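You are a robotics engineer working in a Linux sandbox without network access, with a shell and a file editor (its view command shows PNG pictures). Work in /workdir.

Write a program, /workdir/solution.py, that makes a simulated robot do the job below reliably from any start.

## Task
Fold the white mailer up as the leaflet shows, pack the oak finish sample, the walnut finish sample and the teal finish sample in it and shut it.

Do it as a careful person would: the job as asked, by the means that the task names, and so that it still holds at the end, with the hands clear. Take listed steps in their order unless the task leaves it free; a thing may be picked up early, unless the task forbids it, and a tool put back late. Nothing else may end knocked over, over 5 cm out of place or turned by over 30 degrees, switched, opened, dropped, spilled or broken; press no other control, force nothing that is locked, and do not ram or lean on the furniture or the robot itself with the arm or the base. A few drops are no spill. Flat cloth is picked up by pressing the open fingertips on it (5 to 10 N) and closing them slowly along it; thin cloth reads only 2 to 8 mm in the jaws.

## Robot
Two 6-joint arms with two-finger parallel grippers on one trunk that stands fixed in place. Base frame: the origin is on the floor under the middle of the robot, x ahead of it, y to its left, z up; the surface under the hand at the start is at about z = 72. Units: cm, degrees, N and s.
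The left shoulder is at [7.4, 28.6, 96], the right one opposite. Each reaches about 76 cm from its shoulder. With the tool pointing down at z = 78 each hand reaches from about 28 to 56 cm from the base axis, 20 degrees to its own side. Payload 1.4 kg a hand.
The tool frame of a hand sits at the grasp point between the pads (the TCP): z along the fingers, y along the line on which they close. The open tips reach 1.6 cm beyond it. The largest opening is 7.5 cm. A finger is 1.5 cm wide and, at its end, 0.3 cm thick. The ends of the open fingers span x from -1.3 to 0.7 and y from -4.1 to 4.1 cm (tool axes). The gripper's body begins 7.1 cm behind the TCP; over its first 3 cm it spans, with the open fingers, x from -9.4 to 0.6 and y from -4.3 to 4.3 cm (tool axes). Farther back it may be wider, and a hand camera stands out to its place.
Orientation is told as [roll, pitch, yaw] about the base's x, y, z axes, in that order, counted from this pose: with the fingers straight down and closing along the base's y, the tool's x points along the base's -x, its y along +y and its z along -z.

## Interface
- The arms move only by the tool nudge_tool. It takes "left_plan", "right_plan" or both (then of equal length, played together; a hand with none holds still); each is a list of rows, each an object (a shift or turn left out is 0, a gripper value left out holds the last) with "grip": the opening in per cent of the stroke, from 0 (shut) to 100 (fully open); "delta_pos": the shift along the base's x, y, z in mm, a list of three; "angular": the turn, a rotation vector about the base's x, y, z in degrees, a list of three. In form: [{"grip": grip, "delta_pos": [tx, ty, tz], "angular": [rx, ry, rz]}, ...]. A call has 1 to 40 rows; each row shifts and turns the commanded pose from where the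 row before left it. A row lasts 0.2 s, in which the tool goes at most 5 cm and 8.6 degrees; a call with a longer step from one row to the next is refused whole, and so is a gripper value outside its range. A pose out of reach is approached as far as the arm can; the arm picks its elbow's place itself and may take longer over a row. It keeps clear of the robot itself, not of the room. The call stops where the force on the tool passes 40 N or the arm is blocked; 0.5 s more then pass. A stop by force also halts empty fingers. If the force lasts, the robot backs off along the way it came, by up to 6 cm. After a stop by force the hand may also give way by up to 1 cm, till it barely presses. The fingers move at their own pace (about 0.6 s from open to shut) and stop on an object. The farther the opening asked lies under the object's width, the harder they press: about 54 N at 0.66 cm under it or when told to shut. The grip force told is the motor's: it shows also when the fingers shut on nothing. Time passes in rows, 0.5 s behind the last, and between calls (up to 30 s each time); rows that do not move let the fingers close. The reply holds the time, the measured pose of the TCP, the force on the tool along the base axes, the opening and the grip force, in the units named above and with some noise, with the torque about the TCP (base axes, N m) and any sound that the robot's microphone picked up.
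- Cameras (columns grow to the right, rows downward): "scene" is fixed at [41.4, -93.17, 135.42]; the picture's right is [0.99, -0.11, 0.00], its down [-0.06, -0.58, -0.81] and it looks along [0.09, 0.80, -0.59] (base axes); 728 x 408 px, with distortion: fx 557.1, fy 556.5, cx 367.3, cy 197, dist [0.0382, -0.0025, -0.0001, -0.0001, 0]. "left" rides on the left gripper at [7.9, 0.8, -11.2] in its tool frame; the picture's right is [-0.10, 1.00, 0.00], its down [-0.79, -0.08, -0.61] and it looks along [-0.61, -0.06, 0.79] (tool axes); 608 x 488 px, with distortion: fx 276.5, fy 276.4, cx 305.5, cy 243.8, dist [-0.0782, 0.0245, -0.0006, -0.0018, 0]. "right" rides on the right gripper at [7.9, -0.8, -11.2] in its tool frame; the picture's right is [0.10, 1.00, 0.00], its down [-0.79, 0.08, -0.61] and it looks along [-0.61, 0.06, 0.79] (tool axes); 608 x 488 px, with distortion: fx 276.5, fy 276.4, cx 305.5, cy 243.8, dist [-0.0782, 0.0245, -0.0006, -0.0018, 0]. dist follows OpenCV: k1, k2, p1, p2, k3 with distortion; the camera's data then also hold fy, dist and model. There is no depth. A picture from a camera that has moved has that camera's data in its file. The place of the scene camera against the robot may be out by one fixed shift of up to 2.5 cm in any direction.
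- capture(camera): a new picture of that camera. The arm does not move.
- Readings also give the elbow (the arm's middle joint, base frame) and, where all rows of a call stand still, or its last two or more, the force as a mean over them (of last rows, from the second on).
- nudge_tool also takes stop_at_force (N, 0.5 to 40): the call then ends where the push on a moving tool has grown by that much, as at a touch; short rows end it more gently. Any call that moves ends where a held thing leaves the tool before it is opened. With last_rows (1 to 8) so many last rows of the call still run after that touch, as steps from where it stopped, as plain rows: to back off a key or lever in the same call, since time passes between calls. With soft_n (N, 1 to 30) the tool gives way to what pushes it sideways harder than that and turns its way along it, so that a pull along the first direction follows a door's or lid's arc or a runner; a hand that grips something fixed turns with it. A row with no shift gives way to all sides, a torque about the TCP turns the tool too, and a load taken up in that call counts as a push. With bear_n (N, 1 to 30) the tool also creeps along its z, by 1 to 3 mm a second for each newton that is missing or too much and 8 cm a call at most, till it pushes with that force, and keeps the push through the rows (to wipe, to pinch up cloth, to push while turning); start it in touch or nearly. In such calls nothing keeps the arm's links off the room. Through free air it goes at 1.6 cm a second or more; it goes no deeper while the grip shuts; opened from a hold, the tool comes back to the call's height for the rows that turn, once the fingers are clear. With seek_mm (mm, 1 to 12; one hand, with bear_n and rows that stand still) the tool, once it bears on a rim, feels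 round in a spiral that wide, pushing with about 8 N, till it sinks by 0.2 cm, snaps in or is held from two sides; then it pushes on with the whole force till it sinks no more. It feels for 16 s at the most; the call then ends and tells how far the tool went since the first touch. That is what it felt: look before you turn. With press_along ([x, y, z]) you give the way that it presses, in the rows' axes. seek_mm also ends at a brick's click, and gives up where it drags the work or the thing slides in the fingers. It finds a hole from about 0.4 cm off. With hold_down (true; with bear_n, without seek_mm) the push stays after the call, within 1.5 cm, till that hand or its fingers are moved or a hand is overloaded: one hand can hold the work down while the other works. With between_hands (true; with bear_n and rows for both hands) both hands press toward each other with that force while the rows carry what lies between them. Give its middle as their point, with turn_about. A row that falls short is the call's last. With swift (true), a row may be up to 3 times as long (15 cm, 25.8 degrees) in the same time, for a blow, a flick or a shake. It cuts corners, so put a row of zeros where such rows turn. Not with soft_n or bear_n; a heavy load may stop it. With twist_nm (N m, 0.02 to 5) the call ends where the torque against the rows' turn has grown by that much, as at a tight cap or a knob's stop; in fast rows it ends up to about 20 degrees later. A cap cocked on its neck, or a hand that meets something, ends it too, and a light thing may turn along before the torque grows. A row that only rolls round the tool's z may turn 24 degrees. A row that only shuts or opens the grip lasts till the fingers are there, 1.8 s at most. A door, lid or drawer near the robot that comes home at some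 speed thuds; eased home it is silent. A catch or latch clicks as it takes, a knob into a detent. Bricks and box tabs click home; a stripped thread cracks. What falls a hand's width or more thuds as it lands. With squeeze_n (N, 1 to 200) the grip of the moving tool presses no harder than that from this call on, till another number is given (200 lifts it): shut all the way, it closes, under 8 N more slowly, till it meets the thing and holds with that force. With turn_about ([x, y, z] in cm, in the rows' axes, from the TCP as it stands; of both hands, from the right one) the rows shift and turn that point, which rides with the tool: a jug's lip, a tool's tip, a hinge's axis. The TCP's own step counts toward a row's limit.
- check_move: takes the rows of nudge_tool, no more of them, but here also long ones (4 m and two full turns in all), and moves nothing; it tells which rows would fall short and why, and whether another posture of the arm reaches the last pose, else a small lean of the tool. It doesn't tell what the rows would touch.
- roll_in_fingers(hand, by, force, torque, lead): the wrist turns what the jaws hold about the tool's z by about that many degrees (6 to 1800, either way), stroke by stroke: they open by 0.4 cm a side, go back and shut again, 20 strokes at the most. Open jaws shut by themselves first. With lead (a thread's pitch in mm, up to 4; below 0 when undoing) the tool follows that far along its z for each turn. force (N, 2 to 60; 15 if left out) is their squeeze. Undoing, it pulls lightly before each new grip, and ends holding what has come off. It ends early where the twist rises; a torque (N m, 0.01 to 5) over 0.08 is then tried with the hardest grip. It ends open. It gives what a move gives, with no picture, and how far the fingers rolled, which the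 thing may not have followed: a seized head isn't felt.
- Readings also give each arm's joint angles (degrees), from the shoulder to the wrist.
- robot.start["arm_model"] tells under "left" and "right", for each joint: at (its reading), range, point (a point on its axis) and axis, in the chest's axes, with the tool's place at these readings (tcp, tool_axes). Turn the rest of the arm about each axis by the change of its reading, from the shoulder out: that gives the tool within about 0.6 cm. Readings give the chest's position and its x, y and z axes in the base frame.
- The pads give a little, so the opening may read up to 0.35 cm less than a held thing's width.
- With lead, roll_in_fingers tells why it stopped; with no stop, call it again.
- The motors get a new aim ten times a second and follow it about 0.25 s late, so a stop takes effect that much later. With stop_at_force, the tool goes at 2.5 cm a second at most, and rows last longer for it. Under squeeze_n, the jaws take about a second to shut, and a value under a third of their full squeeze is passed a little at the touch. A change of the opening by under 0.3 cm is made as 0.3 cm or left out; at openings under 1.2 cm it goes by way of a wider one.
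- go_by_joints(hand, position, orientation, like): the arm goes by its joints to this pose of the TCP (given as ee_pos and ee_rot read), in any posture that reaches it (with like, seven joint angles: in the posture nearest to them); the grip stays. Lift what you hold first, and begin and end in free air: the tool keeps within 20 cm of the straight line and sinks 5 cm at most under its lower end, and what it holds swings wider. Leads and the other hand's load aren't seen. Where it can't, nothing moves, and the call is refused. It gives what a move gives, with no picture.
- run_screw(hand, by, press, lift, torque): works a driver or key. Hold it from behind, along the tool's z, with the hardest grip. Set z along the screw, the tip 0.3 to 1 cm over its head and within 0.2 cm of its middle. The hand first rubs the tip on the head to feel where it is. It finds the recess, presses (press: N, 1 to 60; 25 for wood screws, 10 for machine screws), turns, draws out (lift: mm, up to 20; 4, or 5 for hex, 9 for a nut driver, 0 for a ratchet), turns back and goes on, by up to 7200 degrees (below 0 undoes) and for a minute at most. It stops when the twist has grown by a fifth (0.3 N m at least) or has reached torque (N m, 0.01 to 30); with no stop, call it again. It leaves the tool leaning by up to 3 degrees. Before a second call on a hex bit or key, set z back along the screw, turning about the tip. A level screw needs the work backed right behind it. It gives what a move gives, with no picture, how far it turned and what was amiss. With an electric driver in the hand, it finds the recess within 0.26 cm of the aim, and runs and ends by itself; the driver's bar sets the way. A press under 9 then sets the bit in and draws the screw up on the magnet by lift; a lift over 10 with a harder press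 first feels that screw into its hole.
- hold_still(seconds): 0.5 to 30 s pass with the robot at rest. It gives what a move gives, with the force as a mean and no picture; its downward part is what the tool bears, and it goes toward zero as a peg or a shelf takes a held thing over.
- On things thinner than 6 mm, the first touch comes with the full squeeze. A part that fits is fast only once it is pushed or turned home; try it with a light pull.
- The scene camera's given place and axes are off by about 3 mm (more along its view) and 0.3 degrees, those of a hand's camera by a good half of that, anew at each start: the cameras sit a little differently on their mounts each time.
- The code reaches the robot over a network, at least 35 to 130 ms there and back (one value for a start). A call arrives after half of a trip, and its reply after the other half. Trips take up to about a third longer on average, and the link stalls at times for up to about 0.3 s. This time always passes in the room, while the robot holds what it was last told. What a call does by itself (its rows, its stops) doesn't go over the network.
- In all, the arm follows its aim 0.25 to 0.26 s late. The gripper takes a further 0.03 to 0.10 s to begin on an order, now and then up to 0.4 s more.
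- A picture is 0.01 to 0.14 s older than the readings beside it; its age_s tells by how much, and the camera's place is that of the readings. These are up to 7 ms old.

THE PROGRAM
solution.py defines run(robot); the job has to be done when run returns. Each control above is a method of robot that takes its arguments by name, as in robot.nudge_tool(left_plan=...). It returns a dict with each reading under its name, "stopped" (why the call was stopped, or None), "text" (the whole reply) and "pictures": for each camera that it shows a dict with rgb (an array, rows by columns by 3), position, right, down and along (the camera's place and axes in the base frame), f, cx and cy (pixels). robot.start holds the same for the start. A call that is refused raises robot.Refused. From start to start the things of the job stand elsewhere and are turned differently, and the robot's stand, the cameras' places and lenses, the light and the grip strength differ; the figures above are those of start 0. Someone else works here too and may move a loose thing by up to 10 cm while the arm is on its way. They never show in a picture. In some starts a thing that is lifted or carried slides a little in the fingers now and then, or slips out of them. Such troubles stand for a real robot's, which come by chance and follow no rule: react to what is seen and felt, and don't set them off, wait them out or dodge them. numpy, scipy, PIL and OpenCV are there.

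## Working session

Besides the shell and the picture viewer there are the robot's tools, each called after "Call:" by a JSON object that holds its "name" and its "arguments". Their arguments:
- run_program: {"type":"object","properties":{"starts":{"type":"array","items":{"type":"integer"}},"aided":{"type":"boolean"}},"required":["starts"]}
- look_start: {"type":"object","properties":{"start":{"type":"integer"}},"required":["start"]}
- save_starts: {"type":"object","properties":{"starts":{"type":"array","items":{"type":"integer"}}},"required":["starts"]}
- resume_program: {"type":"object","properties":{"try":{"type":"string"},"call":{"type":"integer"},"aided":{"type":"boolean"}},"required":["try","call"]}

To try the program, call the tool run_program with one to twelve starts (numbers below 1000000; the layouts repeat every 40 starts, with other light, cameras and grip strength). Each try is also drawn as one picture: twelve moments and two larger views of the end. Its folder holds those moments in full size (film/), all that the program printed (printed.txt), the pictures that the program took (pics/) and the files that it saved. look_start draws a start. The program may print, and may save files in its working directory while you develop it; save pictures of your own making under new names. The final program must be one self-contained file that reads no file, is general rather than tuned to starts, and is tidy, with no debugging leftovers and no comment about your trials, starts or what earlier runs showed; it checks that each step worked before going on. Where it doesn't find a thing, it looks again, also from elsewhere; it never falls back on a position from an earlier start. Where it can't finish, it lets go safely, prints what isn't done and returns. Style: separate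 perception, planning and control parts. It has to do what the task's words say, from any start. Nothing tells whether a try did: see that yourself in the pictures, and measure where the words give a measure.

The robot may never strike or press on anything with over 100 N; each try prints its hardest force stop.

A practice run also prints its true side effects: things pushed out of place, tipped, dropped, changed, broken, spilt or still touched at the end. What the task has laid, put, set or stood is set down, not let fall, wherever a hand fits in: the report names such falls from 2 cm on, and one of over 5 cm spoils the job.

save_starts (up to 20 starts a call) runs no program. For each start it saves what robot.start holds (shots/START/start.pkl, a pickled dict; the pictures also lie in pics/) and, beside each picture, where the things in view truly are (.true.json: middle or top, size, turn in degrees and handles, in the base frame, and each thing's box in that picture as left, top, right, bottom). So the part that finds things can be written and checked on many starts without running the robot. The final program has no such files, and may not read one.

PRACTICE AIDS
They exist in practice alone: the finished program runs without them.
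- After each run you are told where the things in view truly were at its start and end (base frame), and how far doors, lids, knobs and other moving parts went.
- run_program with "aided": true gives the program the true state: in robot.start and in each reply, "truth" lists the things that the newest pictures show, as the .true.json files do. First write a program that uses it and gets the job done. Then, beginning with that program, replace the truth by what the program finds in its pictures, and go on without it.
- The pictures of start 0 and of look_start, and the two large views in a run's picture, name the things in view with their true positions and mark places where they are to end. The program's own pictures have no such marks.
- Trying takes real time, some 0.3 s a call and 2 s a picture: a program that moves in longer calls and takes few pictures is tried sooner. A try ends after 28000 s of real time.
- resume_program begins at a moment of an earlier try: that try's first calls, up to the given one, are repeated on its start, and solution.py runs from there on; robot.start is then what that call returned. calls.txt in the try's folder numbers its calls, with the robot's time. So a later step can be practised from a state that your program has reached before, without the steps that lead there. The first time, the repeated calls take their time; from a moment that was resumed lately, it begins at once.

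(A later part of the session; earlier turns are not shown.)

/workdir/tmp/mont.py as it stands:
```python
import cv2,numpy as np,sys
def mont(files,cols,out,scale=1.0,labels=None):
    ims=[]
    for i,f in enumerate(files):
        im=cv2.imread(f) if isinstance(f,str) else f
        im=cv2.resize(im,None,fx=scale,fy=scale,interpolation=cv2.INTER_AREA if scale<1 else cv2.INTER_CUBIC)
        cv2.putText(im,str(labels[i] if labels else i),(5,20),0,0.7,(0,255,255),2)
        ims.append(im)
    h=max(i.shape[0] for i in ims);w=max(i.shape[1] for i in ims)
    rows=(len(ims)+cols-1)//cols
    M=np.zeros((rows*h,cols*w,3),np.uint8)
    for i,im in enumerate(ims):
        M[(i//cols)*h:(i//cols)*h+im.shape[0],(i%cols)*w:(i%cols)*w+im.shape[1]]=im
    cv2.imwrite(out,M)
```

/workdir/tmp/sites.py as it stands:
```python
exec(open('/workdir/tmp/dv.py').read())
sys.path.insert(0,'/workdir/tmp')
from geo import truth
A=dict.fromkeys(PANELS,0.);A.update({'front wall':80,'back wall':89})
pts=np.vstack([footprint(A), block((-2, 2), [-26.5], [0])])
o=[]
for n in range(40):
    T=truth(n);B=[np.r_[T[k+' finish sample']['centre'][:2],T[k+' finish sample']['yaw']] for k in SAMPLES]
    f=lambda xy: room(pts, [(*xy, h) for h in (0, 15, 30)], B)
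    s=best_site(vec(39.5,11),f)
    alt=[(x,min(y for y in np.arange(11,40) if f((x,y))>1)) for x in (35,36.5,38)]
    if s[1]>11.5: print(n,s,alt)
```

```bash
cd /workdir && cat tmp/dv.py; sed -i "1s/.*/import sys,glob,pickle;exec(''.join(open(f).read() for f in sorted(glob.glob('\/workdir\/src\/[a-z]_*.py'))))/" tmp/sites.py; python tmp/sites.py
```

```text
import sys,pickle,glob,time;sys.path.insert(0,'/workdir/tmp')
for f in sorted(glob.glob('/workdir/src/[a-d]_*.py')): exec(compile(open(f).read(),f,'exec'))
from geo import start,truth,mframe
from mont import mont
np.set_printoptions(precision=2,suppress=True,linewidth=200)
def drawfit(V,f,z=1.5,lab=''):
    im=cv2.resize(V.rgb[:,:,::-1],None,fx=z,fy=z,interpolation=cv2.INTER_CUBIC)
    if f is not None:
      for a,e in zip(f.rim.pixels,f.support): cv2.circle(im,tuple(np.round(((a+.5)*z-.5)*8).astype(int)),13,(0,200,0) if e>0 else (0,0,255) if e else (255,0,0),-1,cv2.LINE_AA,3)
    cv2.putText(im,lab,(60,20),0,.55,(255,0,255),2)
    return im[:int(400*z)]
def trueplace(T): c,a=mframe(T);return np.r_[c,wrap(np.degrees(a)+90)]
4 [39.5 19. ] [(35, np.int64(21)), (36.5, np.int64(21)), (38, np.int64(20))]
5 [38. 14.] [(35, np.int64(14)), (36.5, np.int64(14)), (38, np.int64(14))]
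6 [39.5 21. ] [(35, np.int64(19)), (36.5, np.int64(20)), (38, np.int64(21))]
9 [39.5 15. ] [(35, np.int64(15)), (36.5, np.int64(15)), (38, np.int64(15))]
11 [39.5 20. ] [(35, np.int64(21)), (36.5, np.int64(20)), (38, np.int64(20))]
12 [39.5 17. ] [(35, np.int64(17)), (36.5, np.int64(17)), (38, np.int64(17))]
13 [39.5 13. ] [(35, np.int64(12)), (36.5, np.int64(12)), (38, np.int64(12))]Traceback (most recent call last):
  File "/workdir/tmp/sites.py", line 11, in <module>
    alt=[(x,min(y for y in np.arange(11,40) if f((x,y))>1)) for x in (35,36.5,38)]
            ~~~^^^^^^^^^^^^^^^^^^^^^^^^^^^^^^^^^^^^^^^^^^^
ValueError: min() iterable argument is empty
```

```bash
cd /workdir && wc -l src/* && cat src/f_job.py
```

```text
   89 src/a_geometry.py
  178 src/b_models.py
  319 src/c_perception.py
  244 src/d_control.py
  186 src/e_plan.py
  826 src/f_job.py
   28 src/g_run.py
 1870 total
Stage = namedtuple("Stage", "text steps done")


class Job:
    """The steps of the job. Each ends by looking whether it worked, and may be begun anew."""

    def __init__(self, robot):
        self.tracker = Tracker(robot.start)
        self.hands = Hands(robot, self.tracker)
        self.eyes = Eyes(robot, self.tracker, self.hands)
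        self.samples = {}
        self.board = []
        self.packed = []
        self.locked = set()
        self.holder = None
        self.origin = None
        self.site = None

    # ---- looking

    def see(self, s, viewpoints=(), frame=None, **options):
        """Looks at the mailer from where the hand is or from each viewpoint, till it is found."""
        for viewpoint in viewpoints or [None]:
            if viewpoint:
                self.hands.move({s: viewpoint}, wait=1, frame=frame)
                self.hands.settle(s)
            fit = self.eyes.look(s, **options)
            if fit:
                return fit
        raise Trouble("the mailer was not found")

    def folded(self, angles, shift=0.4, turn=2):
        """Notes what the last moves should have done."""
        self.tracker.expect(self.tracker.place, shift, turn)
        self.tracker.angles.update(angles)

    def require(self, name, least, most=180):
        if not least <= self.tracker.angles[name] <= most:
            raise Trouble(f"the {name} stands at {self.tracker.angles[name]:.0f} degrees")

    def withdraw(self):
        """Lets go of everything and takes both hands up and clear."""
        hands = self.hands
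        with suppress(Trouble):
            self.put_back()
        for s in sorted(NAME, key=lambda s: s == self.holder):
            with suppress(Trouble):
                if hands.tip(s)[2] < 15 or hands.opening(s) < 3:
                    self.let_go(s)
            for _ in range(3):
                with suppress(Trouble):
                    x, y, z = hands.tip(s)
                    behind = x > -3 and self.tracker.angles["back wall"] > 20 and abs(y) < 18
                    under_tuck = self.tracker.angles["lid"] > 20 and x < -5
                    aside = s * max((15 if under_tuck else 10) - s * y, 0) * Y
                    here = hands.stance(s)
                    raised = here.shifted(max((27 if behind else 17) - z, 0) * Z)
                    hands.move({s: [here.shifted(aside) if under_tuck else raised,
                                    raised.shifted(min(-5 - x, 0) * X + aside)]})
                    hands.unwind(s, lookout(s, wrap(self.tracker.place[2])))
                    hands.settle(s)
                    break

    def recover(self):
        """Finds out anew where the mailer is and how it is folded."""
        self.withdraw()
        loose, others = doubts(self.tracker.angles, self.locked)
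        self.folded({}, 1, 4)
        found = [s for s in NAME if self.eyes.look(s, loose, others, shift=15, turn=60)]
        if not found:
            self.see(LEFT, [overview(LEFT).shifted((-3, y, 8)) for y in (0, 12)], loose=loose, others=others, shift=25, turn=180)

    def survey(self):
        """Finds the blank and the samples; the varied views also tell the arms' errors."""
        hands, tracker = self.hands, self.tracker
        tracker.expect(np.r_[apply(hands.tool(LEFT, WORLD), (-13, 8, 0))[:2], 0], 3, 10)
        try:
            self.see(LEFT, shift=26, turn=180)
        except Trouble:
            self.see(LEFT, [tip_at(vec(30, y, 102), tilted(), 7.5) for y in (12, 28, 42)], WORLD, shift=30, turn=180)
        middle = on_table(np.r_[np.clip(tracker.place[:2], (38, 5), (45, 20)), 0])
        for x, y, z, yaw, to_x, to_y in ((-8, 10, 20, 0, 0, 8), (-6, 13, 14, 10, 0, 42),
                                         (-2, 14, 19, -65, 0, 15), (-9, 11, 21, -10, -15, 0)):
            hands.move({s: tip_at(vec(x, s * y, z), tilted(s * yaw, to_x, s * to_y), 7.5) for s in NAME},
                       wait=1, frame=middle)
            for s in NAME:
                hands.settle(s)
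                self.eyes.look(s)
        self.find_samples(SAMPLES)
        self.board = list(self.samples.values())

    def find_samples(self, names):
        """Looks over the table's right part till these samples are found."""
        plane, missing = pose(p=(42, -18, TABLE + BOARD + SAMPLE[2])), set(names)
        for x, y, yaw in ((33, -20, 0), (33, -10, 0), (33, -30, 0), (27, -22, 0), (40, -28, 40), (38, -14, -25)):
            self.hands.move({RIGHT: tip_at(vec(x, y, 95), tilted(yaw), 7.5)}, wait=1, frame=WORLD)
            self.hands.settle(RIGHT)
            for name, place in self.eyes.samples(RIGHT, plane, 32).items():
                self.samples[name] = place + (*plane[:2, 3], 0)
                missing.discard(name)
            if not missing:
                return
        raise Trouble(f"the {' and the '.join(sorted(missing))} sample was not found")

    # ---- the flat blank

    def turn_blank(self):
        """Slides the blank so that its front wall faces the right arm and its lid the left."""
        if self.tracker.angles["back wall"] > 30:
            return
        slack = 0
        for tolerance in (7, 7, 7, 7, 8, 10, 12, 12):
            place = self.tracker.place
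            end = plan_stroke(place, vec(41, 11, 80), self.board)
            if abs(wrap(place[2] - 80)) < tolerance and np.linalg.norm(end[:2] - place[:2]) < 2.2:
                return
            end[2] += np.clip(end[2] - place[2], -slack, slack)
            self.stroke(place, end)
            slack = min(0.4 * abs(wrap(end[2] - self.tracker.place[2])), 7)
        raise Trouble("the blank does not follow the fingers")

    def stroke(self, start, end):
        """Drags the blank with a fingertip of each hand."""
        hands, load = self.hands, 9
        offset = np.clip(vec(41, 14) - start[:2], -4, 4) * (abs(end[2] - start[2]) < 1)
        spots = {s: [np.r_[place[:2] + offset, TABLE + CARD]
                     + rot(Z, place[2] - (start[2] + end[2]) / 2) @ Y * s * (10.5 - 0.4 * np.linalg.norm(offset))
                     for place in np.linspace(start, end, 9)] for s in NAME}
        paths = {s: [tip_at(spot, tilted(0, 0, s * 12)) for spot in spots[s]] for s in NAME}
        pulls = {s: [load * (0.4 * unit(way) - Z) for way in np.gradient(spots[s], axis=0) + 1e-6] for s in NAME}
        hands.move({s: [paths[s][0].shifted(z * Z) for z in (8, 1.5)] for s in NAME}, frame=WORLD)
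        hands.move({s: [paths[s][0], paths[s][0].pressing(-load * Z)] for s in NAME}, step=0.8, frame=WORLD)
        hands.move({s: [target.pressing(pull) for target, pull in zip(paths[s], pulls[s])] for s in NAME},
                   step=2, wait=1, frame=WORLD)
        for _ in range(3):
            lags = {s: (spots[s][-1] - hands.tip(s, WORLD)) * (1, 1, 0) for s in NAME}
            if max(map(np.linalg.norm, lags.values())) < 0.5:
                break
            hands.move({s: hands.target[s].shifted(0.5 * lags[s]).pressing(hands.target[s].force + lags[s].clip(-1.5, 1.5) * 1.6)
                        for s in NAME}, step=1, wait=1, frame=WORLD)
        hands.move({s: [paths[s][-1].pressing(-load * Z), paths[s][-1].shifted(1.5 * Z)] for s in NAME},
                   step=2.5, frame=WORLD)
        self.tracker.expect(end, 1.5, 5)
        self.see_blank()

    def see_blank(self):
        middle = on_table(np.r_[np.clip(self.tracker.place[:2], (36, 5), (45, 20)), 0])
        self.hands.move({s: overview(s) for s in NAME}, wait=1, frame=middle)
        if not [s for s in NAME if self.eyes.look(s)]:
            self.see(LEFT, [overview(LEFT).shifted((-3, y, 8)) for y in (0, 12)], middle, shift=25, turn=180)

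    # ---- front and back wall

    def stand_back_wall(self):
        """The back wall is held down while the rest of the blank is turned over it; tipped
        back, the blank is left with its back wall standing and its front wall raised a little."""
        hands, arc = self.hands, Arc(vec(5.65, -3.5, 0.15), -X, Z)
        standing = self.tracker.angles["back wall"]
        if standing > 30 and self.tracker.angles["front wall"] > 8:
            return

        def left(point, lean):
            return tip_at(point, leaning(lean, ramp(lean, (15, 50), (-4, 5)), -90))

        def right(point, lean):
            return tip_at(point, leaning(lean, 170, 90))

        def under(a, deeper=0):
            point = arc.point(a, ramp(a, (5, 30, 80, 120), (16.3, 15.7, 11.6, 10.3)) - deeper, 0.4)
            return right(np.maximum(point, (-99, -99, 0.9)), ramp(a, (5, 60, 100, 140), (42, 50, 45, 40)))

        def inside(a):
            point = arc.point(a, ramp(a, (0, 50, 90), (4.65, 11, 13)), -0.15) * (1, 0, 1)
            return left(point, ramp(a, (0, 40, 90), (22, 25, 50)))

        hold, ahead = left(vec(10.3, 0, 0.45), 55), right(vec(-14, -3.5, 14), 10)
        if standing > 30:
            tipping = [left(back_wall_arc(0).point(a, 4.65, -0.3), ramp(a, (0, 70), (55, 0)))
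                       for a in np.linspace(standing, 0, 7)]
            hands.move({LEFT: [tipping[0].shifted((-8, 4, 14)), tipping[0].shifted((-2, 0, 1))], RIGHT: ahead})
            hands.move({LEFT: tipping + [hold.pressing(-12 * Z)]}, step=0.8)
            self.folded({"base": standing, "back wall": 0}, 1, 2)
            hands.move({RIGHT: [under(a) for a in (40, 54, 68)]}, step=2.5)
        else:
            hands.move({LEFT: hold.shifted(8 * Z), RIGHT: ahead})
            hands.press(LEFT, hold, 12)
            self.lift_edge(ahead)
            hands.move({RIGHT: [right(vec(-15, -3.5, 3), 35), right(vec(-13.5, -3.5, 0.7), 42),
                                right(vec(-10.7, -3.5, 0.9), 42)]}, step=2.5)
            hands.move({RIGHT: [under(a) for a in range(8, 80, 7)]}, step=2.5)
            hands.swing(RIGHT, arc, 76, 134, under, (3, 5), 12, step=2.5)
            hands.dwell(6)
            hands.move({RIGHT: [under(a) for a in range(124, 66, -7)]}, step=2.5)
        hands.move({LEFT: [hold, left(vec(10.5, 0, 4), 55), inside(90)]}, step=2)
        angles = range(75, 0, -7)
        hands.move({LEFT: [inside(a) for a in angles], RIGHT: [under(max(a - 9, 0), 1.2) for a in angles]}, step=1.5)
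        hold = left(vec(1, 0, 0.35), 22)
        hands.move({LEFT: [hold, hold.pressing(-18 * Z)]}, step=0.7)
        self.holder = LEFT
        self.tracker.expect(self.tracker.place + 0.7 * hands.frame[:3, 0], 0.6, 2)
        self.folded({"base": 0, "back wall": 62, "front wall": 12})

    def lift_edge(self, viewpoint):
        """Pushes a pad against the blank's front edge and takes the edge up by friction, till it stays up."""
        hands, place, length, top = self.hands, self.tracker.place, 17.78, 42
        hold = hands.aimed(LEFT)
        for force, load, lean, y in ((7.5, 4, 9, -3.5), (8.5, 3, 13, -2.5), (6.5, 5, 7, -4.5), (9, 4, 11, -3),
                                     (7.5, 2, 15, -4), (8, 5, 9, -3.5), (6, 3, 11, -2.5), (None,) * 4):
            if self.tracker.angles["base"] > 6:
                return
            if force is None or np.linalg.norm(self.tracker.place[:2] - place[:2]) > 2:
                raise Trouble("the blank's edge does not come up")
            arc = Arc(vec(5.65, y, 0), -X, Z)

            def pad(a, radius=length):
                return tip_at(arc.point(a, radius), tilted(-103, -lean, 5), 7.5, -X)

            beside = pad(0, length + 0.9)
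            hands.move({RIGHT: [beside.shifted(4 * Z), beside.shifted(1.3 * Z)]})
            hands.move({RIGHT: beside.shifted(-0.5 * Z)}, step=0.7)
            hands.move({RIGHT: pad(0).pressing(force * X - load * Z), LEFT: hold.pressing(hold.force - 0.2 * force * X)},
                       step=1)
            hands.move({RIGHT: [pad(a).pressing(arc.normal(a) - force * arc.along(a)) for a in np.arange(6.4, top + 1, 4.5)]},
                       step=1.5)
            hands.move({RIGHT: pad(top).pressing(3 * arc.along(top)), LEFT: hold}, step=1.5)
            self.folded({}, 0.3, 1.5)
            self.see(RIGHT, [viewpoint.opened(7.5)], loose={"base": 7}, others=[{"base": 12}])

    def fold_front_wall(self):
        hands, arc, low = self.hands, front_wall_arc(-3.5), leaning(42, 170, 90)

        def push(a):
            attitude = leaning(ramp(a, (30, 60, 110, 140), (42, 30, 32, 38)), 170, 90)
            return tip_at(arc.point(a, ramp(a, (30, 140), (5, 4.7)), 0.4), attitude)

        if self.tracker.angles["front wall"] >= 74:
            return
        if self.holder:
            self.eyes.look(RIGHT, {"back wall": 5, "front wall": 4})
        else:
            hold = tip_at(vec(1, 0, 0.35), leaning(22, -4, -90))
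            hands.move({LEFT: [tip_at(vec(-6, 6, 17), tilted(-70, 0, 10)), hold.shifted((-3, 0, 11))],
                        RIGHT: tip_at(vec(-17, -5, 12), tilted(-60, -15, 0))})
            hands.move({LEFT: [hold.shifted((-1.5, 0, 5)), hold.shifted(1.5 * Z)]})
            hands.move({LEFT: [hold, hold.pressing(-18 * Z)]}, step=0.7)
            self.holder = LEFT
            hands.move({RIGHT: [tip_at(vec(x, -3.5, z), low) for x, z in ((-15, 3), (-13.5, 0.3), (-11.5, 0.3))]}, step=2.5)
        hands.move({RIGHT: tip_at(vec(-10.2, -3.5, 0.8), low).pressing(X)}, step=1.5)
        peak = hands.swing(RIGHT, arc, 20, 148, push, (5.5, 8.5), 16)
        hands.dwell(15)
        hands.move({RIGHT: [push(a) for a in range(140, 69, -10)]
                    + [tip_at(vec(-11, -3.5, 6), leaning(35, 170, 90)), FRONT_VIEW]}, step=2.5, wait=1)
        self.folded({"front wall": 0.6 * min(peak, 138)})
        self.see(RIGHT, loose={"back wall": 8, "front wall": 7}, others=[{"back wall": 0, "front wall": 0}])
        self.require("front wall", 74)

    def fold_back_wall(self):
        """A side wall only locks if the back wall stands all but square by itself."""
        for dwell in (15, 25):
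            if self.holder or self.tracker.angles["back wall"] < 86.5:
                self.crease_back_wall(dwell)
        self.require("back wall", 83)

    def crease_back_wall(self, dwell):
        """The right hand stops the mailer at the foot of its front wall while the left bears on the back wall."""
        hands, arc = self.hands, back_wall_arc(0)

        def push(a):
            return tip_at(arc.point(a, ramp(a, (60, 100), (6.8, 5.8)), 0.4), leaning(ramp(a, (60, 140), (55, 25)), 5, -90))

        stop = tip_at(vec(-6.2, 0, 0.7), leaning(58, 170, 90))
        hands.move({RIGHT: [FRONT_VIEW, stop.shifted((-5, 0, 4)), stop.shifted((-2.3, 0, 0.3))]})
        hands.move({RIGHT: stop}, step=1.5)
        if self.holder:
            hold = hands.aimed(LEFT).pressing(0)
            hands.move({LEFT: [hold, hold.shifted((1, 0, 3)), hold.shifted((3, 0, 12))]}, step=2.5)
            self.holder = None
        if hands.tip(LEFT)[0] < 9:
            hands.move({LEFT: [tip_at(vec(-2, 6, 26), tilted(-70, 5, 20))] * int(hands.tip(LEFT)[0] < 0)
< truncated lines 289-545 >
            self.move_to_middle()
            self.ready_to_pack()

    # ---- lid flaps

    def fold_wing(self, s):
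        wing = f"{NAME[s]} wing"
        for _ in range(3):
            if self.tracker.angles[wing] < 82:
                self.swing_wing(s)
                self.folded({wing: 90})
                self.see(s, [overview(s)], loose={"lid": 3, wing: 10})
        self.require(wing, 82)

    def swing_wing(self, s):
        hands, arc = self.hands, Arc(vec(5.3, s * 8.75, 12.4), s * Y, -X)

        def push(a, behind=0.5):
            point = arc.point(a, ramp(a, (0, 25, 110, 150), (4, 4.7, 4.6, 4.2)), behind)
            return tip_at(point, level_hand(s, ramp(a, (0, 45, 90, 170), (15, 35, 30, 60))))

        angle = self.tracker.angles[f"{NAME[s]} wing"]
        start = push(angle, 2.7)
        hands.move({s: [start.shifted((-6, s * 7.5, 1)), start.shifted((0, s * 4.5, 0)), start]})
        hands.swing(s, arc, angle, 172, push, (2.3, 4), 22, behind=0.5, step=1.2)
        hands.dwell(8)
        hands.move({s: [push(a, 1) for a in (155, 125, 100, 75)] + [push(70).shifted((-2, s * 5, 2))]}, step=2.5)

    def hold_for_shutting(self):
        self.hold_side_wall(LEFT, tip_at(vec(-1.7, 9.4, 5.2), tilted(0, -54, 0)))

    def fold_tuck(self):
        """The flap's spring is what keeps the lid shut, so it is creased no more than it has to be."""
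        for attempt in range(3):
            if self.tracker.angles["tuck"] < 52:
                self.swing_tuck(105 + 8 * attempt)
                self.folded({"tuck": 63})
                self.see(RIGHT, [[tip_at(vec(-5, -14, 19), tilted(20, -15, -35), 4), overview(RIGHT)]],
                         loose={"lid": 3, "tuck": 10})
        self.require("tuck", 52)

    def swing_tuck(self, peak):
        """The jaws turn the tuck flap square; the upper finger then pushes it on."""
        hands, arc = self.hands, Arc(vec(5.65, -3.5, 17.65), Z, -X)

        def fork(a):
            c, s = cos_sin(ramp(a, (0, 50), (56, 42)))
            z = s * Y - c * arc.along(a)
            x = -c * Y - s * arc.along(a)
            return np.c_[x, np.cross(z, x), z]

        def grip(a, opening=0):
            return tip_at(arc.point(a, 3.9), fork(a), opening)

        def push(a, opening=2.4):
            return tip_at(arc.point(a, 4.1, 0.15) + 0.6 * X, fork(78), opening, Z)

        start = self.tracker.angles["tuck"]
        hands.move({RIGHT: [tip_at(vec(0, -18, 22), fork(10), 4), grip(start, 4).drawn_back(7), grip(start, 4)]}, step=2.5)
        hands.move({RIGHT: grip(start)}, wait=4, squeeze_n=20)
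        hands.move({RIGHT: [grip(a) for a in np.linspace(start, 80, 9)]}, turn=5, wait=2)
        hands.move({RIGHT: [push(82, 0.8).pressing(3 * arc.normal(82)), push(84).pressing(5 * arc.normal(84))]},
                   step=0.6, wait=1, squeeze_n=200)
        angle, force = 82, 5.5
        for _ in range(12):
            goal = min(angle + 12, peak)
            hands.move({RIGHT: push(goal).pressing(force * arc.normal((angle + goal) / 2))}, step=0.8, wait=1)
            finger = apply(hands.tool(RIGHT), apply(inverse(push(goal).pose), push(goal).point))
            reached, radius = arc.polar(finger - 0.6 * X)
            if reached >= peak - 3 or (force >= 11 or reached > peak - 10) and reached < angle + 2:
                break
            angle, force = reached, np.clip(force + 2 * np.radians(goal - reached) * radius, 0, 11)
        hands.move({RIGHT: [push(a) for a in (95, 80, 65)] + [push(65).drawn_back(6)]}, step=1.5)

    # ---- samples

    def grips(self, name, height=BOARD):
        return sample_grips(self.tracker.arms[RIGHT], self.tracker.error(RIGHT), self.samples[name], height)

    def grip(self, name, height=BOARD):
        return best_grip(self.grips(name, height), apply(self.hands.frame, outline(self.tracker.angles)))

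    def packing_order(self):
        """A sample that has to be drawn nearer waits till those in its way are gone."""
        with suppress(Trouble, KeyError):
            return sorted(SAMPLES, key=lambda name: np.linalg.norm(self.grip(name).draw).round())
        return SAMPLES

    def pack(self, name):
        hands = self.hands
        hands.move({LEFT: overview(LEFT)})
        self.pick(name)
        level = CARD + len(self.packed) * SAMPLE[2]
        down = tip_at(vec(0.6, -1, level + 0.65), tilted(0, -35, 0))
        over = down.shifted((8.9 - level) * Z - 0.8 * X)
        hands.move({RIGHT: BESIDE})
        self.folded({}, 0.2, 1)
        self.see(LEFT, loose={"lid": 2})
        for paths in ({LEFT: PACKING_VIEW}, {RIGHT: over}, {RIGHT: down.shifted(1.2 * Z)}):
            if hands.opening(RIGHT) < 4:
                raise Trouble(f"the {name} sample slipped out of the fingers")
            hands.move(paths)
        hands.move({RIGHT: down.pressing(-2 * Z)}, step=0.7, wait=1)
        hands.move({RIGHT: down.opened(6.8)}, wait=3)
        self.origin = None
        hands.move({RIGHT: [over.opened(6.8), BESIDE.opened(7.5)]})
        if not self.in_mailer(name):
            raise Trouble(f"the {name} sample is not seen in the mailer")

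    def in_mailer(self, name):
        """Looks whether a sample lies on top of those already packed."""
        top = self.hands.frame @ pose(p=(0.6, -1, CARD + (len(self.packed) + 1) * SAMPLE[2]))
        for shift in ((0, 0, 0), (0, 3, 2), (-3, -1, 2)):
            self.hands.move({LEFT: PACKING_VIEW.shifted(shift)}, wait=1)
            if self.eyes.sample_at(LEFT, top) == name:
                self.packed.append(name)
                return True
        return False

    def close_in(self, name, height):
        """Looks at a sample from close by, and draws it nearer or off its neighbour if need be.
        Returns the frame of the grip."""
        hands = self.hands
        for _ in range(7):
            x, y, _ = self.samples[name]
            grip = self.grip(name, height)
            frame = pose(p=grip.draw * -0.5) @ grip.site
            if hands.tool(RIGHT, frame)[0, 0] > 0.5:
                hands.unwind(RIGHT, SAMPLE_VIEW, frame)
            hands.move({RIGHT: SAMPLE_VIEW}, wait=1, frame=frame)
            hands.settle(RIGHT)
            found = {each: place + (x, y, 0) for each, place in
                     self.eyes.samples(RIGHT, pose(p=(x, y, TABLE + height + SAMPLE[2])), 16).items()}
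            if name not in found:
                self.find_samples([name])
                continue
            self.samples[name] = found.pop(name)
            seen = self.grip(name, height)
            aside = way_out(seen.site, found.values())
            if seen.draw.any():
                self.draw_nearer(name, seen.draw, height)
            elif abs(seen.site - grip.site)[:2].max() < 2.5 and seen.site[:3, 0] @ grip.site[:3, 0] > 0.9:
                if not aside:
                    return seen.site
                self.drag_aside(name, seen.site, aside)
        raise Trouble(f"the {name} sample could not be brought within reach")

    def drag_aside(self, name, site, distance):
        """Slides a sample sideways with the fingertips on its top."""
        hands, start = self.hands, SAMPLE_GRIP.opened(0).shifted((SAMPLE[2] - 0.25) * Z)
        end, pull = start.shifted(distance * Y), 2.5 * np.sign(distance) * Y
        hands.move({RIGHT: start.shifted(1.5 * Z)}, frame=site)
        hands.move({RIGHT: [start.pressing(-5 * Z), end.pressing(pull - 5 * Z)]}, step=0.6, wait=1, frame=site)
        hands.move({RIGHT: [end, end.shifted(4 * Z)]}, step=1.5, frame=site)
        self.samples[name] = self.samples[name] + distance * site[:3, 1]

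    def draw_nearer(self, name, shift, height):
        """Reaches over a sample with both fingertips and slides it toward the shoulder."""
        hands, distance = self.hands, np.linalg.norm(shift)
        site = on_table((*self.samples[name][:2], np.degrees(np.arctan2(-shift[1], -shift[0]))))

        def tips(x, z):
            return tip_at(vec(x, 0, height + z), tilted(0, -32, 0), 5)

        hands.move({RIGHT: [tips(2, 9), tips(5, 3.5)]}, frame=site)
        hands.move({RIGHT: [tips(5, 0.9), tips(3.7 - distance, 0.8)]}, step=1, wait=1, frame=site)
        hands.move({RIGHT: [tips(5 - distance, 1), tips(4 - distance, 8)]}, step=2.5, frame=site)
        self.samples[name] = self.samples[name] + shift

    def pick(self, name):
        """Takes a sample by its long sides, from the board or else from the table."""
        hands, height = self.hands, BOARD
        for _ in range(4):
            site = self.close_in(name, height)
            hands.move({RIGHT: SAMPLE_GRIP.shifted(2.5 * Z)}, frame=site)
            hands.move({RIGHT: SAMPLE_GRIP}, step=0.6, wait=1, frame=site)
            astride = hands.tip(RIGHT, site)[2] < SAMPLE[2] - 0.1
            if astride and self.lift_sample(site):
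                return
            hands.move({RIGHT: SAMPLE_GRIP.shifted(6 * Z)}, frame=site)
            height = BOARD - height if astride else BOARD
        raise Trouble(f"the {name} sample could not be picked up")

    def lift_sample(self, site):
        """Returns whether the sample has come up in the jaws."""
        hands, shut = self.hands, SAMPLE_GRIP.opened(0)
        hands.move({RIGHT: shut}, wait=4, frame=site, squeeze_n=40)
        self.origin = hands.target[RIGHT]
        hands.move({RIGHT: shut.shifted(3.5 * Z)}, step=1.5, wait=1, frame=site)
        if abs(hands.opening(RIGHT) - SAMPLE[1]) < 0.6:
            return True
        if hands.opening(RIGHT) > 1:
            hands.move({RIGHT: [shut] + [SAMPLE_GRIP] * 4}, step=1, frame=site)
        return False

    def put_back(self):
        """Sets a sample that is still in the jaws down where it was taken from."""
        hands, origin, self.origin = self.hands, self.origin, None
        if origin and abs(hands.opening(RIGHT) - SAMPLE[1]) < 0.6:
            here = hands.stance(RIGHT, WORLD)
            raised = here.shifted(max(TABLE + 9.5 - hands.tip(RIGHT, WORLD)[2], 0) * Z)
            hands.move({RIGHT: [raised, origin.shifted(7 * Z), origin.shifted(1.5 * Z)]}, frame=WORLD)
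            hands.move({RIGHT: origin}, step=0.6, wait=1, frame=WORLD)
            hands.move({RIGHT: [origin.opened(7.4)] * 4 + [origin.opened(7.4).shifted(6 * Z)]}, frame=WORLD)

    def ready_to_pack(self):
        self.let_go(RIGHT)
        self.hands.move({RIGHT: BESIDE.shifted(2.5 * Z).opened(7.5)})

    # ---- shutting

    def shut_lid(self):
        hands = self.hands
        if self.holder:
            self.let_go(LEFT)
        hands.move({s: overview(s) for s in NAME}, wait=1)
        self.folded({}, 0.3, 1.5)
        self.see(RIGHT, loose={"lid": 3, "tuck": 3})
        lid, tuck = (self.tracker.angles[name] for name in ("lid", "tuck"))
        above = astride(lid, tuck) if lid < 62 else on_lid(lid, 0)
        hands.move({LEFT: [above.shifted((-6, 8, 4)), above.shifted(3.5 * Z)], RIGHT: overview(RIGHT).shifted((-2, -10, 0))})
        hands.move({LEFT: above.shifted(1.2 * Z)}, step=1.5)
        if lid < 62:
            self.pinch_fold(lid, tuck)
            lid = self.tuck_in(lid)
        hands.move({LEFT: [on_lid(a, 3.5) for a in np.linspace(lid, 90, 5)]}, step=1, wait=1)
        for force in (8, 14):
            hands.move({LEFT: on_lid(90, force)}, step=0.7, wait=2)
        hands.dwell(15)
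        hands.move({LEFT: [on_lid(90, 0), on_lid(90, 0).shifted(8 * Z)]}, step=2)
        hands.move({s: overview(s) for s in NAME}, wait=1)
        self.folded({"lid": 90, "tuck": 90}, 1, 4)
        self.see(RIGHT, loose={"lid": 3}, others=AJAR)
        if not self.is_shut():
            raise Trouble("the lid does not stay shut")

    def is_shut(self):
        return self.tracker.angles["lid"] >= 85 and any(self.eyes.covered(s) for s in (RIGHT, LEFT))

    def pinch_fold(self, lid, rest):
        """One fingertip bends the tuck flap back while the other closes in on the lid."""
        hands, force = self.hands, 4.5

        def bending(fold, push):
            target = astride(lid, fold)
            return target.pressing(push * unit(LID.centre - target.point))

        hands.move({LEFT: [bending(*stage) for stage in np.linspace((rest, 1.5), (TUCKED, force), 7)]}, step=0.8, wait=1)
        for _ in range(2):
            lag = (hands.tip(LEFT) - apply(hands.aimed(LEFT).pose, TIP)) @ unit(hands.aimed(LEFT).point - LID.centre)
            force = np.clip(force + 2.5 * lag, 2, 9)
            hands.move({LEFT: bending(TUCKED, force)}, step=0.8, wait=1)

    def tuck_in(self, start):
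        """Takes the pinched fold down till the flap is behind the front wall, and lets the flap
        go while the lid is still held. Returns the lid's angle."""
        def carried(a):
            force = ramp(a, (10, 20, 30, 42), (0, 1.5, 1.5, 0)) * LID.normal(a) - ramp(a, (32, 55), (5.5, 2.5)) * LID.along(a)
            return astride(a, TUCKED + ramp(a, (15, 45), (0, 7))).pressing(force).opened(4.5 if a < 36 else 4.1)

        if self.hands.swing(LEFT, LID, start, 67, carried, (2, 6), 9, behind=-1.85, step=1) < 62:
            raise Trouble("the lid does not come down")
        self.hands.move({LEFT: [on_lid(68, 3, 20, 4.9), on_lid(70, 3)]}, step=1, turn=6)
        self.folded({"lid": 70, "tuck": 100})
        return 70

    def stages(self):
        """What is to be done, by which steps, and how to tell that it is done after all.
        Each stage can begin anew with both hands free."""
        def least(*names):
            return min(self.tracker.angles[name] for name in names)

        yield Stage("find the mailer and the samples", [self.survey], lambda: False)
        yield Stage("fold the front and the back wall",
                    [self.turn_blank, self.stand_back_wall, self.fold_front_wall, self.fold_back_wall],
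                    lambda: least("front wall", "back wall") >= 74)
        yield Stage("lock the right wall", [self.hold_front_wall, partial(self.fold_ears, RIGHT), self.square_walls,
                                            partial(self.lock_wall, RIGHT)], lambda: RIGHT in self.locked)
        yield Stage("lock the left wall", [self.move_to_middle, partial(self.fold_ears, LEFT),
                                           partial(self.clear_wing, LEFT), partial(self.lock_wall, LEFT)],
                    lambda: LEFT in self.locked)
        yield Stage("fold the left wing", [self.move_to_middle, partial(self.fold_wing, LEFT), self.ready_to_pack],
                    lambda: least("left wing") >= 82)
        for name in self.packing_order():
            yield Stage(f"pack the {name} sample", [self.keep_in_place, partial(self.pack, name)],
                        partial(self.in_mailer, name))
        yield Stage("fold the right wing and the tuck flap",
                    [self.keep_in_place, self.hold_for_shutting, partial(self.fold_wing, RIGHT), self.fold_tuck],
                    lambda: least("right wing") >= 82 and least("tuck") >= 52)
        yield Stage("shut the lid", [self.shut_lid], self.is_shut)
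```

```bash
cd /workdir && sed -n 285,548p src/f_job.py
```

```text
            angle = arc.polar(hands.tip(LEFT), 0.3)[0]
            hands.move({LEFT: push(angle + 1).pressing(force * unit(vec(-0.35, 0, -1)))}, step=0.7, wait=2)
        hands.dwell(dwell)
        hands.move({LEFT: [push(a) for a in range(140, 75, -10)] + [tip_at(vec(13, 0, 8), leaning(45, 5, -90))]},
                   step=2.5)
        hands.move({RIGHT: [stop.shifted((-3, 0, 1.3)), FRONT_VIEW]}, step=2.5, wait=1)
        self.folded({"back wall": 89, "left back ear": -18, "right back ear": -18}, 0.8, 3)
        self.see(RIGHT, loose={"back wall": 6, "front wall": 3, "lid": 2, "left back ear": 7, "right back ear": 7})

    # ---- holding and carrying

    def hold_front_wall(self):
        """The left hand takes the front wall, turns the mailer to face the robot and holds it down."""
        hands, lean = self.hands, self.tracker.angles["front wall"] - 90
        hands.move({RIGHT: tip_at(vec(32, -24, 94), tilted(), 7.5)}, frame=WORLD)
        over_lid = [tip_at(vec(16, 0, 26), tilted(-80, 20, 25)), tip_at(vec(-2, 0, 26), tilted(-85, 0, 25))]
        hands.move({LEFT: over_lid * int(hands.tip(LEFT)[0] > 5) + [tip_at(vec(-7, 8, 17), tilted(-90, -6, 22), 5)]})
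        upright = tip_at(vec(-5.65, 5, 3.7), tilted(-90, 0, 25))
        grip = upright.moved(about(front_wall_arc(5).centre, rot(Y, lean)))
        hands.move({LEFT: [grip.drawn_back(5).opened(5), grip.opened(5)]}, step=2.5)
        hands.move({LEFT: grip}, wait=3, squeeze_n=25)
        self.holder = LEFT
        points = np.vstack([footprint(self.tracker.angles), block((-2, 2), [-26.5], [0])])
        site = best_site(vec(39.5, 11), lambda xy: room(points, [(*xy, h) for h in (0, 15, 30)], self.board))
        self.carry(LEFT, upright, np.r_[site, 0])
        hands.move({LEFT: upright.moved(about(front_wall_arc(5).centre, rot(Y, -1))).pressing(-12 * Z)}, step=1)
        self.folded({"front wall": 89}, 1, 4)
        self.see(RIGHT, [overview(RIGHT)], loose={"back wall": 6, "front wall": 3, "lid": 2})
        self.require_place(site)

    def stands_at(self, site):
        x, y, heading = self.tracker.place
        return np.linalg.norm(site - (x, y)) < 3 and abs(wrap(heading)) < 10

    def require_place(self, site):
        if not self.stands_at(site):
            raise Trouble("the mailer has slipped in the fingers")

    def straddle(self, s, grip):
        """Brings the open jaws down on both sides of a side wall."""
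        astride, height = grip.opened(3.5), apply(grip.pose, TIP)[2]
        self.hands.move({s: [astride.drawn_back(2).shifted((-3, s * 4, 13 - height)),
                             astride.drawn_back(2).shifted((9 - height) * Z), astride]}, step=2.5)

    def hold_side_wall(self, s, grip):
        """Takes a locked side wall from above and holds the mailer down by it."""
        hands = self.hands
        self.straddle(s, grip)
        hands.move({s: grip}, wait=4, squeeze_n=30)
        hands.move({s: grip.pressing(-10 * Z)}, step=1, turn=3, wait=1)
        self.holder = s
        self.folded({})
        self.see(-s, [overview(-s)], loose={"lid": 2})
        if hands.opening(s) < 0.5:
            raise Trouble(f"the fingers have missed the {NAME[s]} wall")

    def carry(self, s, grip, end):
        """Slides the mailer to another place by a wall that the hand holds."""
        start = self.tracker.place
        places = [start + (end - start) * vec(min(1, 1.5 * t), min(1, 1.5 * t), t) for t in np.linspace(0, 1, 13)]
        self.hands.move({s: [grip.pressing(-1.5 * Z).moved(on_table(place)) for place in places]},
                        step=1.5, turn=5, wait=2, frame=WORLD)
        self.tracker.expect(end, 0.5, 2)

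    def let_go(self, s):
        """Takes the load off a hand that holds a wall, opens it and lifts it off."""
        hands = self.hands
        here = hands.stance(s)
        wide = here.opened(np.clip(hands.opening(s) + 2, 3, 7.5))
        hands.move({s: here}, step=1, turn=3, wait=1)
        hands.move({s: wide}, wait=2, squeeze_n=200)
        hands.move({s: wide.drawn_back(5).shifted(1.5 * Z)}, step=2.5)
        if self.holder == s:
            self.holder = None

    # ---- side walls

    def fold_ear(self, s, end, beyond):
        """Swings an ear in beyond square; `end` is 1 for the back wall's, -1 for the front wall's."""
        hands, back = self.hands, end > 0
        name = f"{NAME[s]} {'back' if back else 'front'} ear"
        wall = self.tracker.angles["back wall" if back else "front wall"]
        arc = Arc(vec(end * (5.65 + 2.8 * cos_sin(wall)[0]), s * 9.49, 2.8), s * Y, -end * X)
        offset = 0.25 if back else 0.7

        def push(a, behind=offset):
            if back:
                attitude = leaning(57, s * ramp(a, (-35, 0, 45, 90, 140), (78, 85, 92, 112, 132)), -s * 90)
                return tip_at(arc.point(a, ramp(a, (70, 150), (3.6, 4.5)), behind), attitude)
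            return tip_at(arc.point(a, 4, behind), tilted(-s * 75, -10, s * 37))

        angle = self.tracker.angles[name]
        start = push(angle, ramp(angle, (-30, 0), (2.7, 2.2)))
        hands.move({s: [start.shifted((-2, s * 6, 6)), start.shifted(4.5 * arc.along(min(angle, 0)) + 1.5 * Z), start]})
        hands.swing(s, arc, angle, beyond, push, (1.2, 3), 25, behind=offset)
        hands.dwell(4)
        hands.move({s: [tip_at(arc.point(a, 4, 0.9), push(max(a, 90)).pose[:3, :3]) for a in (125, 100, 75, 60)]
                    + [tip_at(vec(0, s * 18, 9), push(90).pose[:3, :3])]}, step=2.5)
        self.folded({name: 0.58 * beyond})

    def fold_ears(self, s):
        """An ear that rests short of square jams the side wall."""
        ears = {1: f"{NAME[s]} back ear", -1: f"{NAME[s]} front ear"}

        def due():
            return [end for end, ear in ears.items() if self.tracker.angles[ear] < 79]

        for beyond in (154, 159, 164):
            for end in due():
                self.fold_ear(s, end, beyond)
            self.see(s, [overview(s)], loose={"back wall": 2 if self.locked else 8, ears[1]: 10, ears[-1]: 10,
                                              "front wall": 2, "lid": 2, f"{NAME[s]} wing": 3})
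            if not due():
                return
        raise Trouble(f"the {ears[due()[0]]} does not stay folded")

    def square_walls(self):
        """The first side wall only locks while the front and the back wall both stand all but square."""
        hands, goal = self.hands, SQUARE
        for _ in range(3):
            front = about(front_wall_arc(5).centre, rot(Y, SQUARE - self.tracker.angles["front wall"]))
            hands.move({LEFT: hands.aimed(LEFT).moved(front)}, step=0.5, turn=2)
            self.clear_wing(RIGHT)
            self.nudge_back_wall(goal)
            self.folded({"front wall": SQUARE, "back wall": SQUARE})
            self.see(RIGHT, [overview(RIGHT)], loose={"back wall": 5, "front wall": 2, "lid": 1, "right wing": 2})
            short = SQUARE - self.tracker.angles["back wall"]
            if abs(short) < 2.2:
                return
            goal += np.clip(short, -4, 4)

    def nudge_back_wall(self, goal):
        """Pushes the back wall upright by the top of the lid; the crease's friction keeps it there."""
        hands, arc, corner = self.hands, back_wall_arc(-6.8), vec(0.65, 0, 1.6)

        def push(a):
            return spot_at(corner, arc.point(a, 20.5, 0.15), leaning(55, -84, 90))

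        start = push(min(self.tracker.angles["back wall"], goal) - 6)
        hands.move({RIGHT: [tip_at(vec(3, -18, 20), leaning(48, -95, 90)), start.shifted(-7 * Y), start]})
        hands.move({RIGHT: push(goal - 2.5)}, step=1, wait=1)
        short = goal - arc.polar(apply(hands.tool(RIGHT), corner), 0.15)[0]
        hands.move({RIGHT: push(goal - 2.5 + short)}, step=0.3, wait=1)
        hands.move({RIGHT: [push(goal - 5), push(goal - 5).shifted(-7 * Y), tip_at(vec(0, -18, 20), tilted(0, 0, -35))]},
                   step=2.5)

    def roll_side_wall(self, s):
        """Raises the side flap, rolls it over the ears and pinches it down inside."""
        hands, out = self.hands, s * Y
        arc, crown = Arc(vec(0, s * 9.83, 0.15), out, Z), Arc(vec(0, s * 9.5, 6.65), Z, -out)
        held = hands.aimed(-s)
        tilt, load = (12, 2) if self.locked else (15, -1)
        raised = held.moved(about(-9.83 * out, rot(X, s * tilt))).pressing(-load * Z)
        low = tilted(0, 0, s * 42)

        def under(a):
            attitude = tilted(0, -ramp(a, (30, 90), (0, 26)), s * ramp(a, (8, 50, 90), (42, 48, 30)))
            return tip_at(arc.point(a, ramp(a, (8, 60), (11.2, 10.8)), 0.4), attitude)

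        hands.move({s: [tip_at(vec(0, s * 26, 9), tilted(0, 0, s * 38)), tip_at(vec(0, s * 25.5, 3), low)]})
        hands.move({-s: [held.pressing(-2 * Z), raised], s: tip_at(vec(0, s * 25.5, 0.8), low)}, step=1.5, turn=3, wait=1)
        hands.move({s: tip_at(vec(0, s * 21, 0.8), low)}, step=2)
        hands.move({-s: [held.pressing(-2 * Z), held]}, step=1.2, turn=3, wait=1)
        hands.move({s: [under(a) for a in range(10, 91, 10)]}, step=2.5)
        for a, opening, force in ((20, 3, 2), (45, 5, 3), (70, 6.5, 3), (95, 6.5, 3)):
            target = tip_at(crown.point(a, 4.3, 0.4), tilted(0, -32, s * ramp(a, (0, 80), (30, 0))), opening, -out)
            hands.move({s: target.pressing(force * crown.normal(a))}, step=1.5)
        for y, z, opening, force in ((5.6, 5, 5.5, 3), (6.3, 3.6, 4.3, 3), (6.7, 2.2, 3.7, 4), (6.9, 1.1, 3.5, 4)):
            target = tip_at(vec(0.3, s * y, z), tilted(0, -33, 0), opening, -out)
            hands.move({s: target.pressing(1.5 * out - force * Z)}, step=1)
        self.folded({f"{NAME[s]} {name}": angle for name, angle in (
            ("outer wall", 90), ("wall top", 80), ("inner wall", 99), ("front ear", 90), ("back ear", 90))})
        self.pinch_wall(s, tip_at(vec(0.3, s * 9.4, 1.3), tilted(0, -33, 0)))

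    def pinch_wall(self, s, pinch):
        """A hard pinch drives the inner wall's tabs over their slots; eased, it lets them drop in."""
        hands = self.hands
        for _ in range(5):
            hands.move({s: pinch}, step=1, wait=4, squeeze_n=200)
            if hands.opening(s) < 1.1:
                break
            hands.move({s: pinch.opened(hands.opening(s) + 1)}, wait=1)
        hands.move({s: pinch}, wait=4, squeeze_n=4)
        hands.move({s: [pinch.opened(1.5)] * 3 + [palm(s, 1.5, 8.3)]}, step=1, turn=4, wait=1)

    def press_home(self, s):
        """Presses on the side wall's top till its tabs have clicked into the base."""
        hands = self.hands
        for forces in ((8, 16), (12, 22), (12, 22)):
            for force in forces:
                hands.move({s: palm(s, 0).pressing(-force * Z)}, step=0.7, turn=3, wait=3, squeeze_n=4)
            hands.move({s: palm(s, 0).pressing(-4 * Z)}, step=1, turn=3, wait=1)
            if hands.clicks >= 2:
                self.locked.add(s)
                self.folded({"front wall": 90, "back wall": 90})
                return
            pinch = tip_at(vec(0.3, s * 9.4, 1.3), tilted(0, -33, 0))
            hands.move({s: [palm(s, 2.4, 8.3), pinch.opened(2.4)]}, step=1, turn=4, wait=1)
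            self.pinch_wall(s, pinch)
        raise Trouble(f"the {NAME[s]} wall does not click home")

    def clear_wing(self, s):
        """Pushes a wing that leans forward out of the side flap's way."""
        angles, poke = self.tracker.angles, tip_at(vec(2.5, s * 13, 12.3), leaning(42, s * 125, -s * 90))
        if angles[f"{NAME[s]} wing"] + angles["back wall"] + angles["lid"] > 91:
            self.hands.move({s: [poke.shifted((-3, s * 3, 2)), poke]})
            self.hands.move({s: poke.shifted(3.2 * X).pressing(1.5 * X)}, step=1.5, wait=1)
            self.hands.move({s: [poke, poke.shifted((-2, s * 6, 0))]}, step=2)
            self.folded({"back wall": 89 if self.locked else 80})

    def lock_wall(self, s):
        """Rolls a side wall over and locks it. The right hand is left holding the mailer by its right wall."""
        hands = self.hands
        if self.tracker.angles[f"{NAME[s]} outer wall"] < 80:
            hands.clicks = 0
            self.roll_side_wall(s)
        else:
            self.straddle(s, palm(s, 0, 8.3))
        self.press_home(s)
        if s == RIGHT:
            grip = hands.stance(s).opened(0)
            hands.move({s: grip}, step=1, turn=3, wait=3, squeeze_n=30)
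            hands.move({s: grip.pressing(-12 * Z)}, step=0.8, turn=3, wait=1)
        self.let_go(LEFT)
        self.holder = RIGHT
        self.see(LEFT, [overview(LEFT)], loose={"lid": 2, "left wing": 3})

    def move_to_middle(self):
        """The right hand takes the mailer to where both arms reach it well, and holds it there."""
        hands = self.hands
        if not self.holder:
            self.hold_side_wall(RIGHT, palm(RIGHT, 0, 7.6))
        grip = hands.aimed(RIGHT).pressing(0)
        low = np.vstack([footprint(self.tracker.angles), block((-6, 6), [-12], [0])])
        edges, grips = outline(self.tracker.angles), [self.grips(name) for name in SAMPLES if name not in self.packed]

        def room_at(xy):
            points = apply(on_table((*xy, 0)), edges)
            return min([room(low, [(*xy, 0)], self.board)]
                       + [hand_room(best_grip(ways, points), points) - 0.9 for ways in grips if ways])

        self.site = site = best_site(vec(41.5, 7), room_at)
        if not self.stands_at(site):
            self.carry(RIGHT, grip, np.r_[site, 0])
            hands.move({RIGHT: grip.pressing(-12 * Z)}, step=0.8, turn=3, wait=1)
            self.folded({}, 1, 3)
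            self.see(LEFT, [overview(LEFT)], loose={"lid": 2, "left wing": 3})
            self.require_place(site)

    def keep_in_place(self):
        """Takes the open mailer back to its place if it has been moved."""
        if not self.stands_at(self.site) and self.tracker.angles["right wing"] < 30:
            self.move_to_middle()
            self.ready_to_pack()

    # ---- lid flaps

    def fold_wing(self, s):
        wing = f"{NAME[s]} wing"
        for _ in range(3):
            if self.tracker.angles[wing] < 82:
                self.swing_wing(s)
                self.folded({wing: 90})
                self.see(s, [overview(s)], loose={"lid": 3, wing: 10})
```

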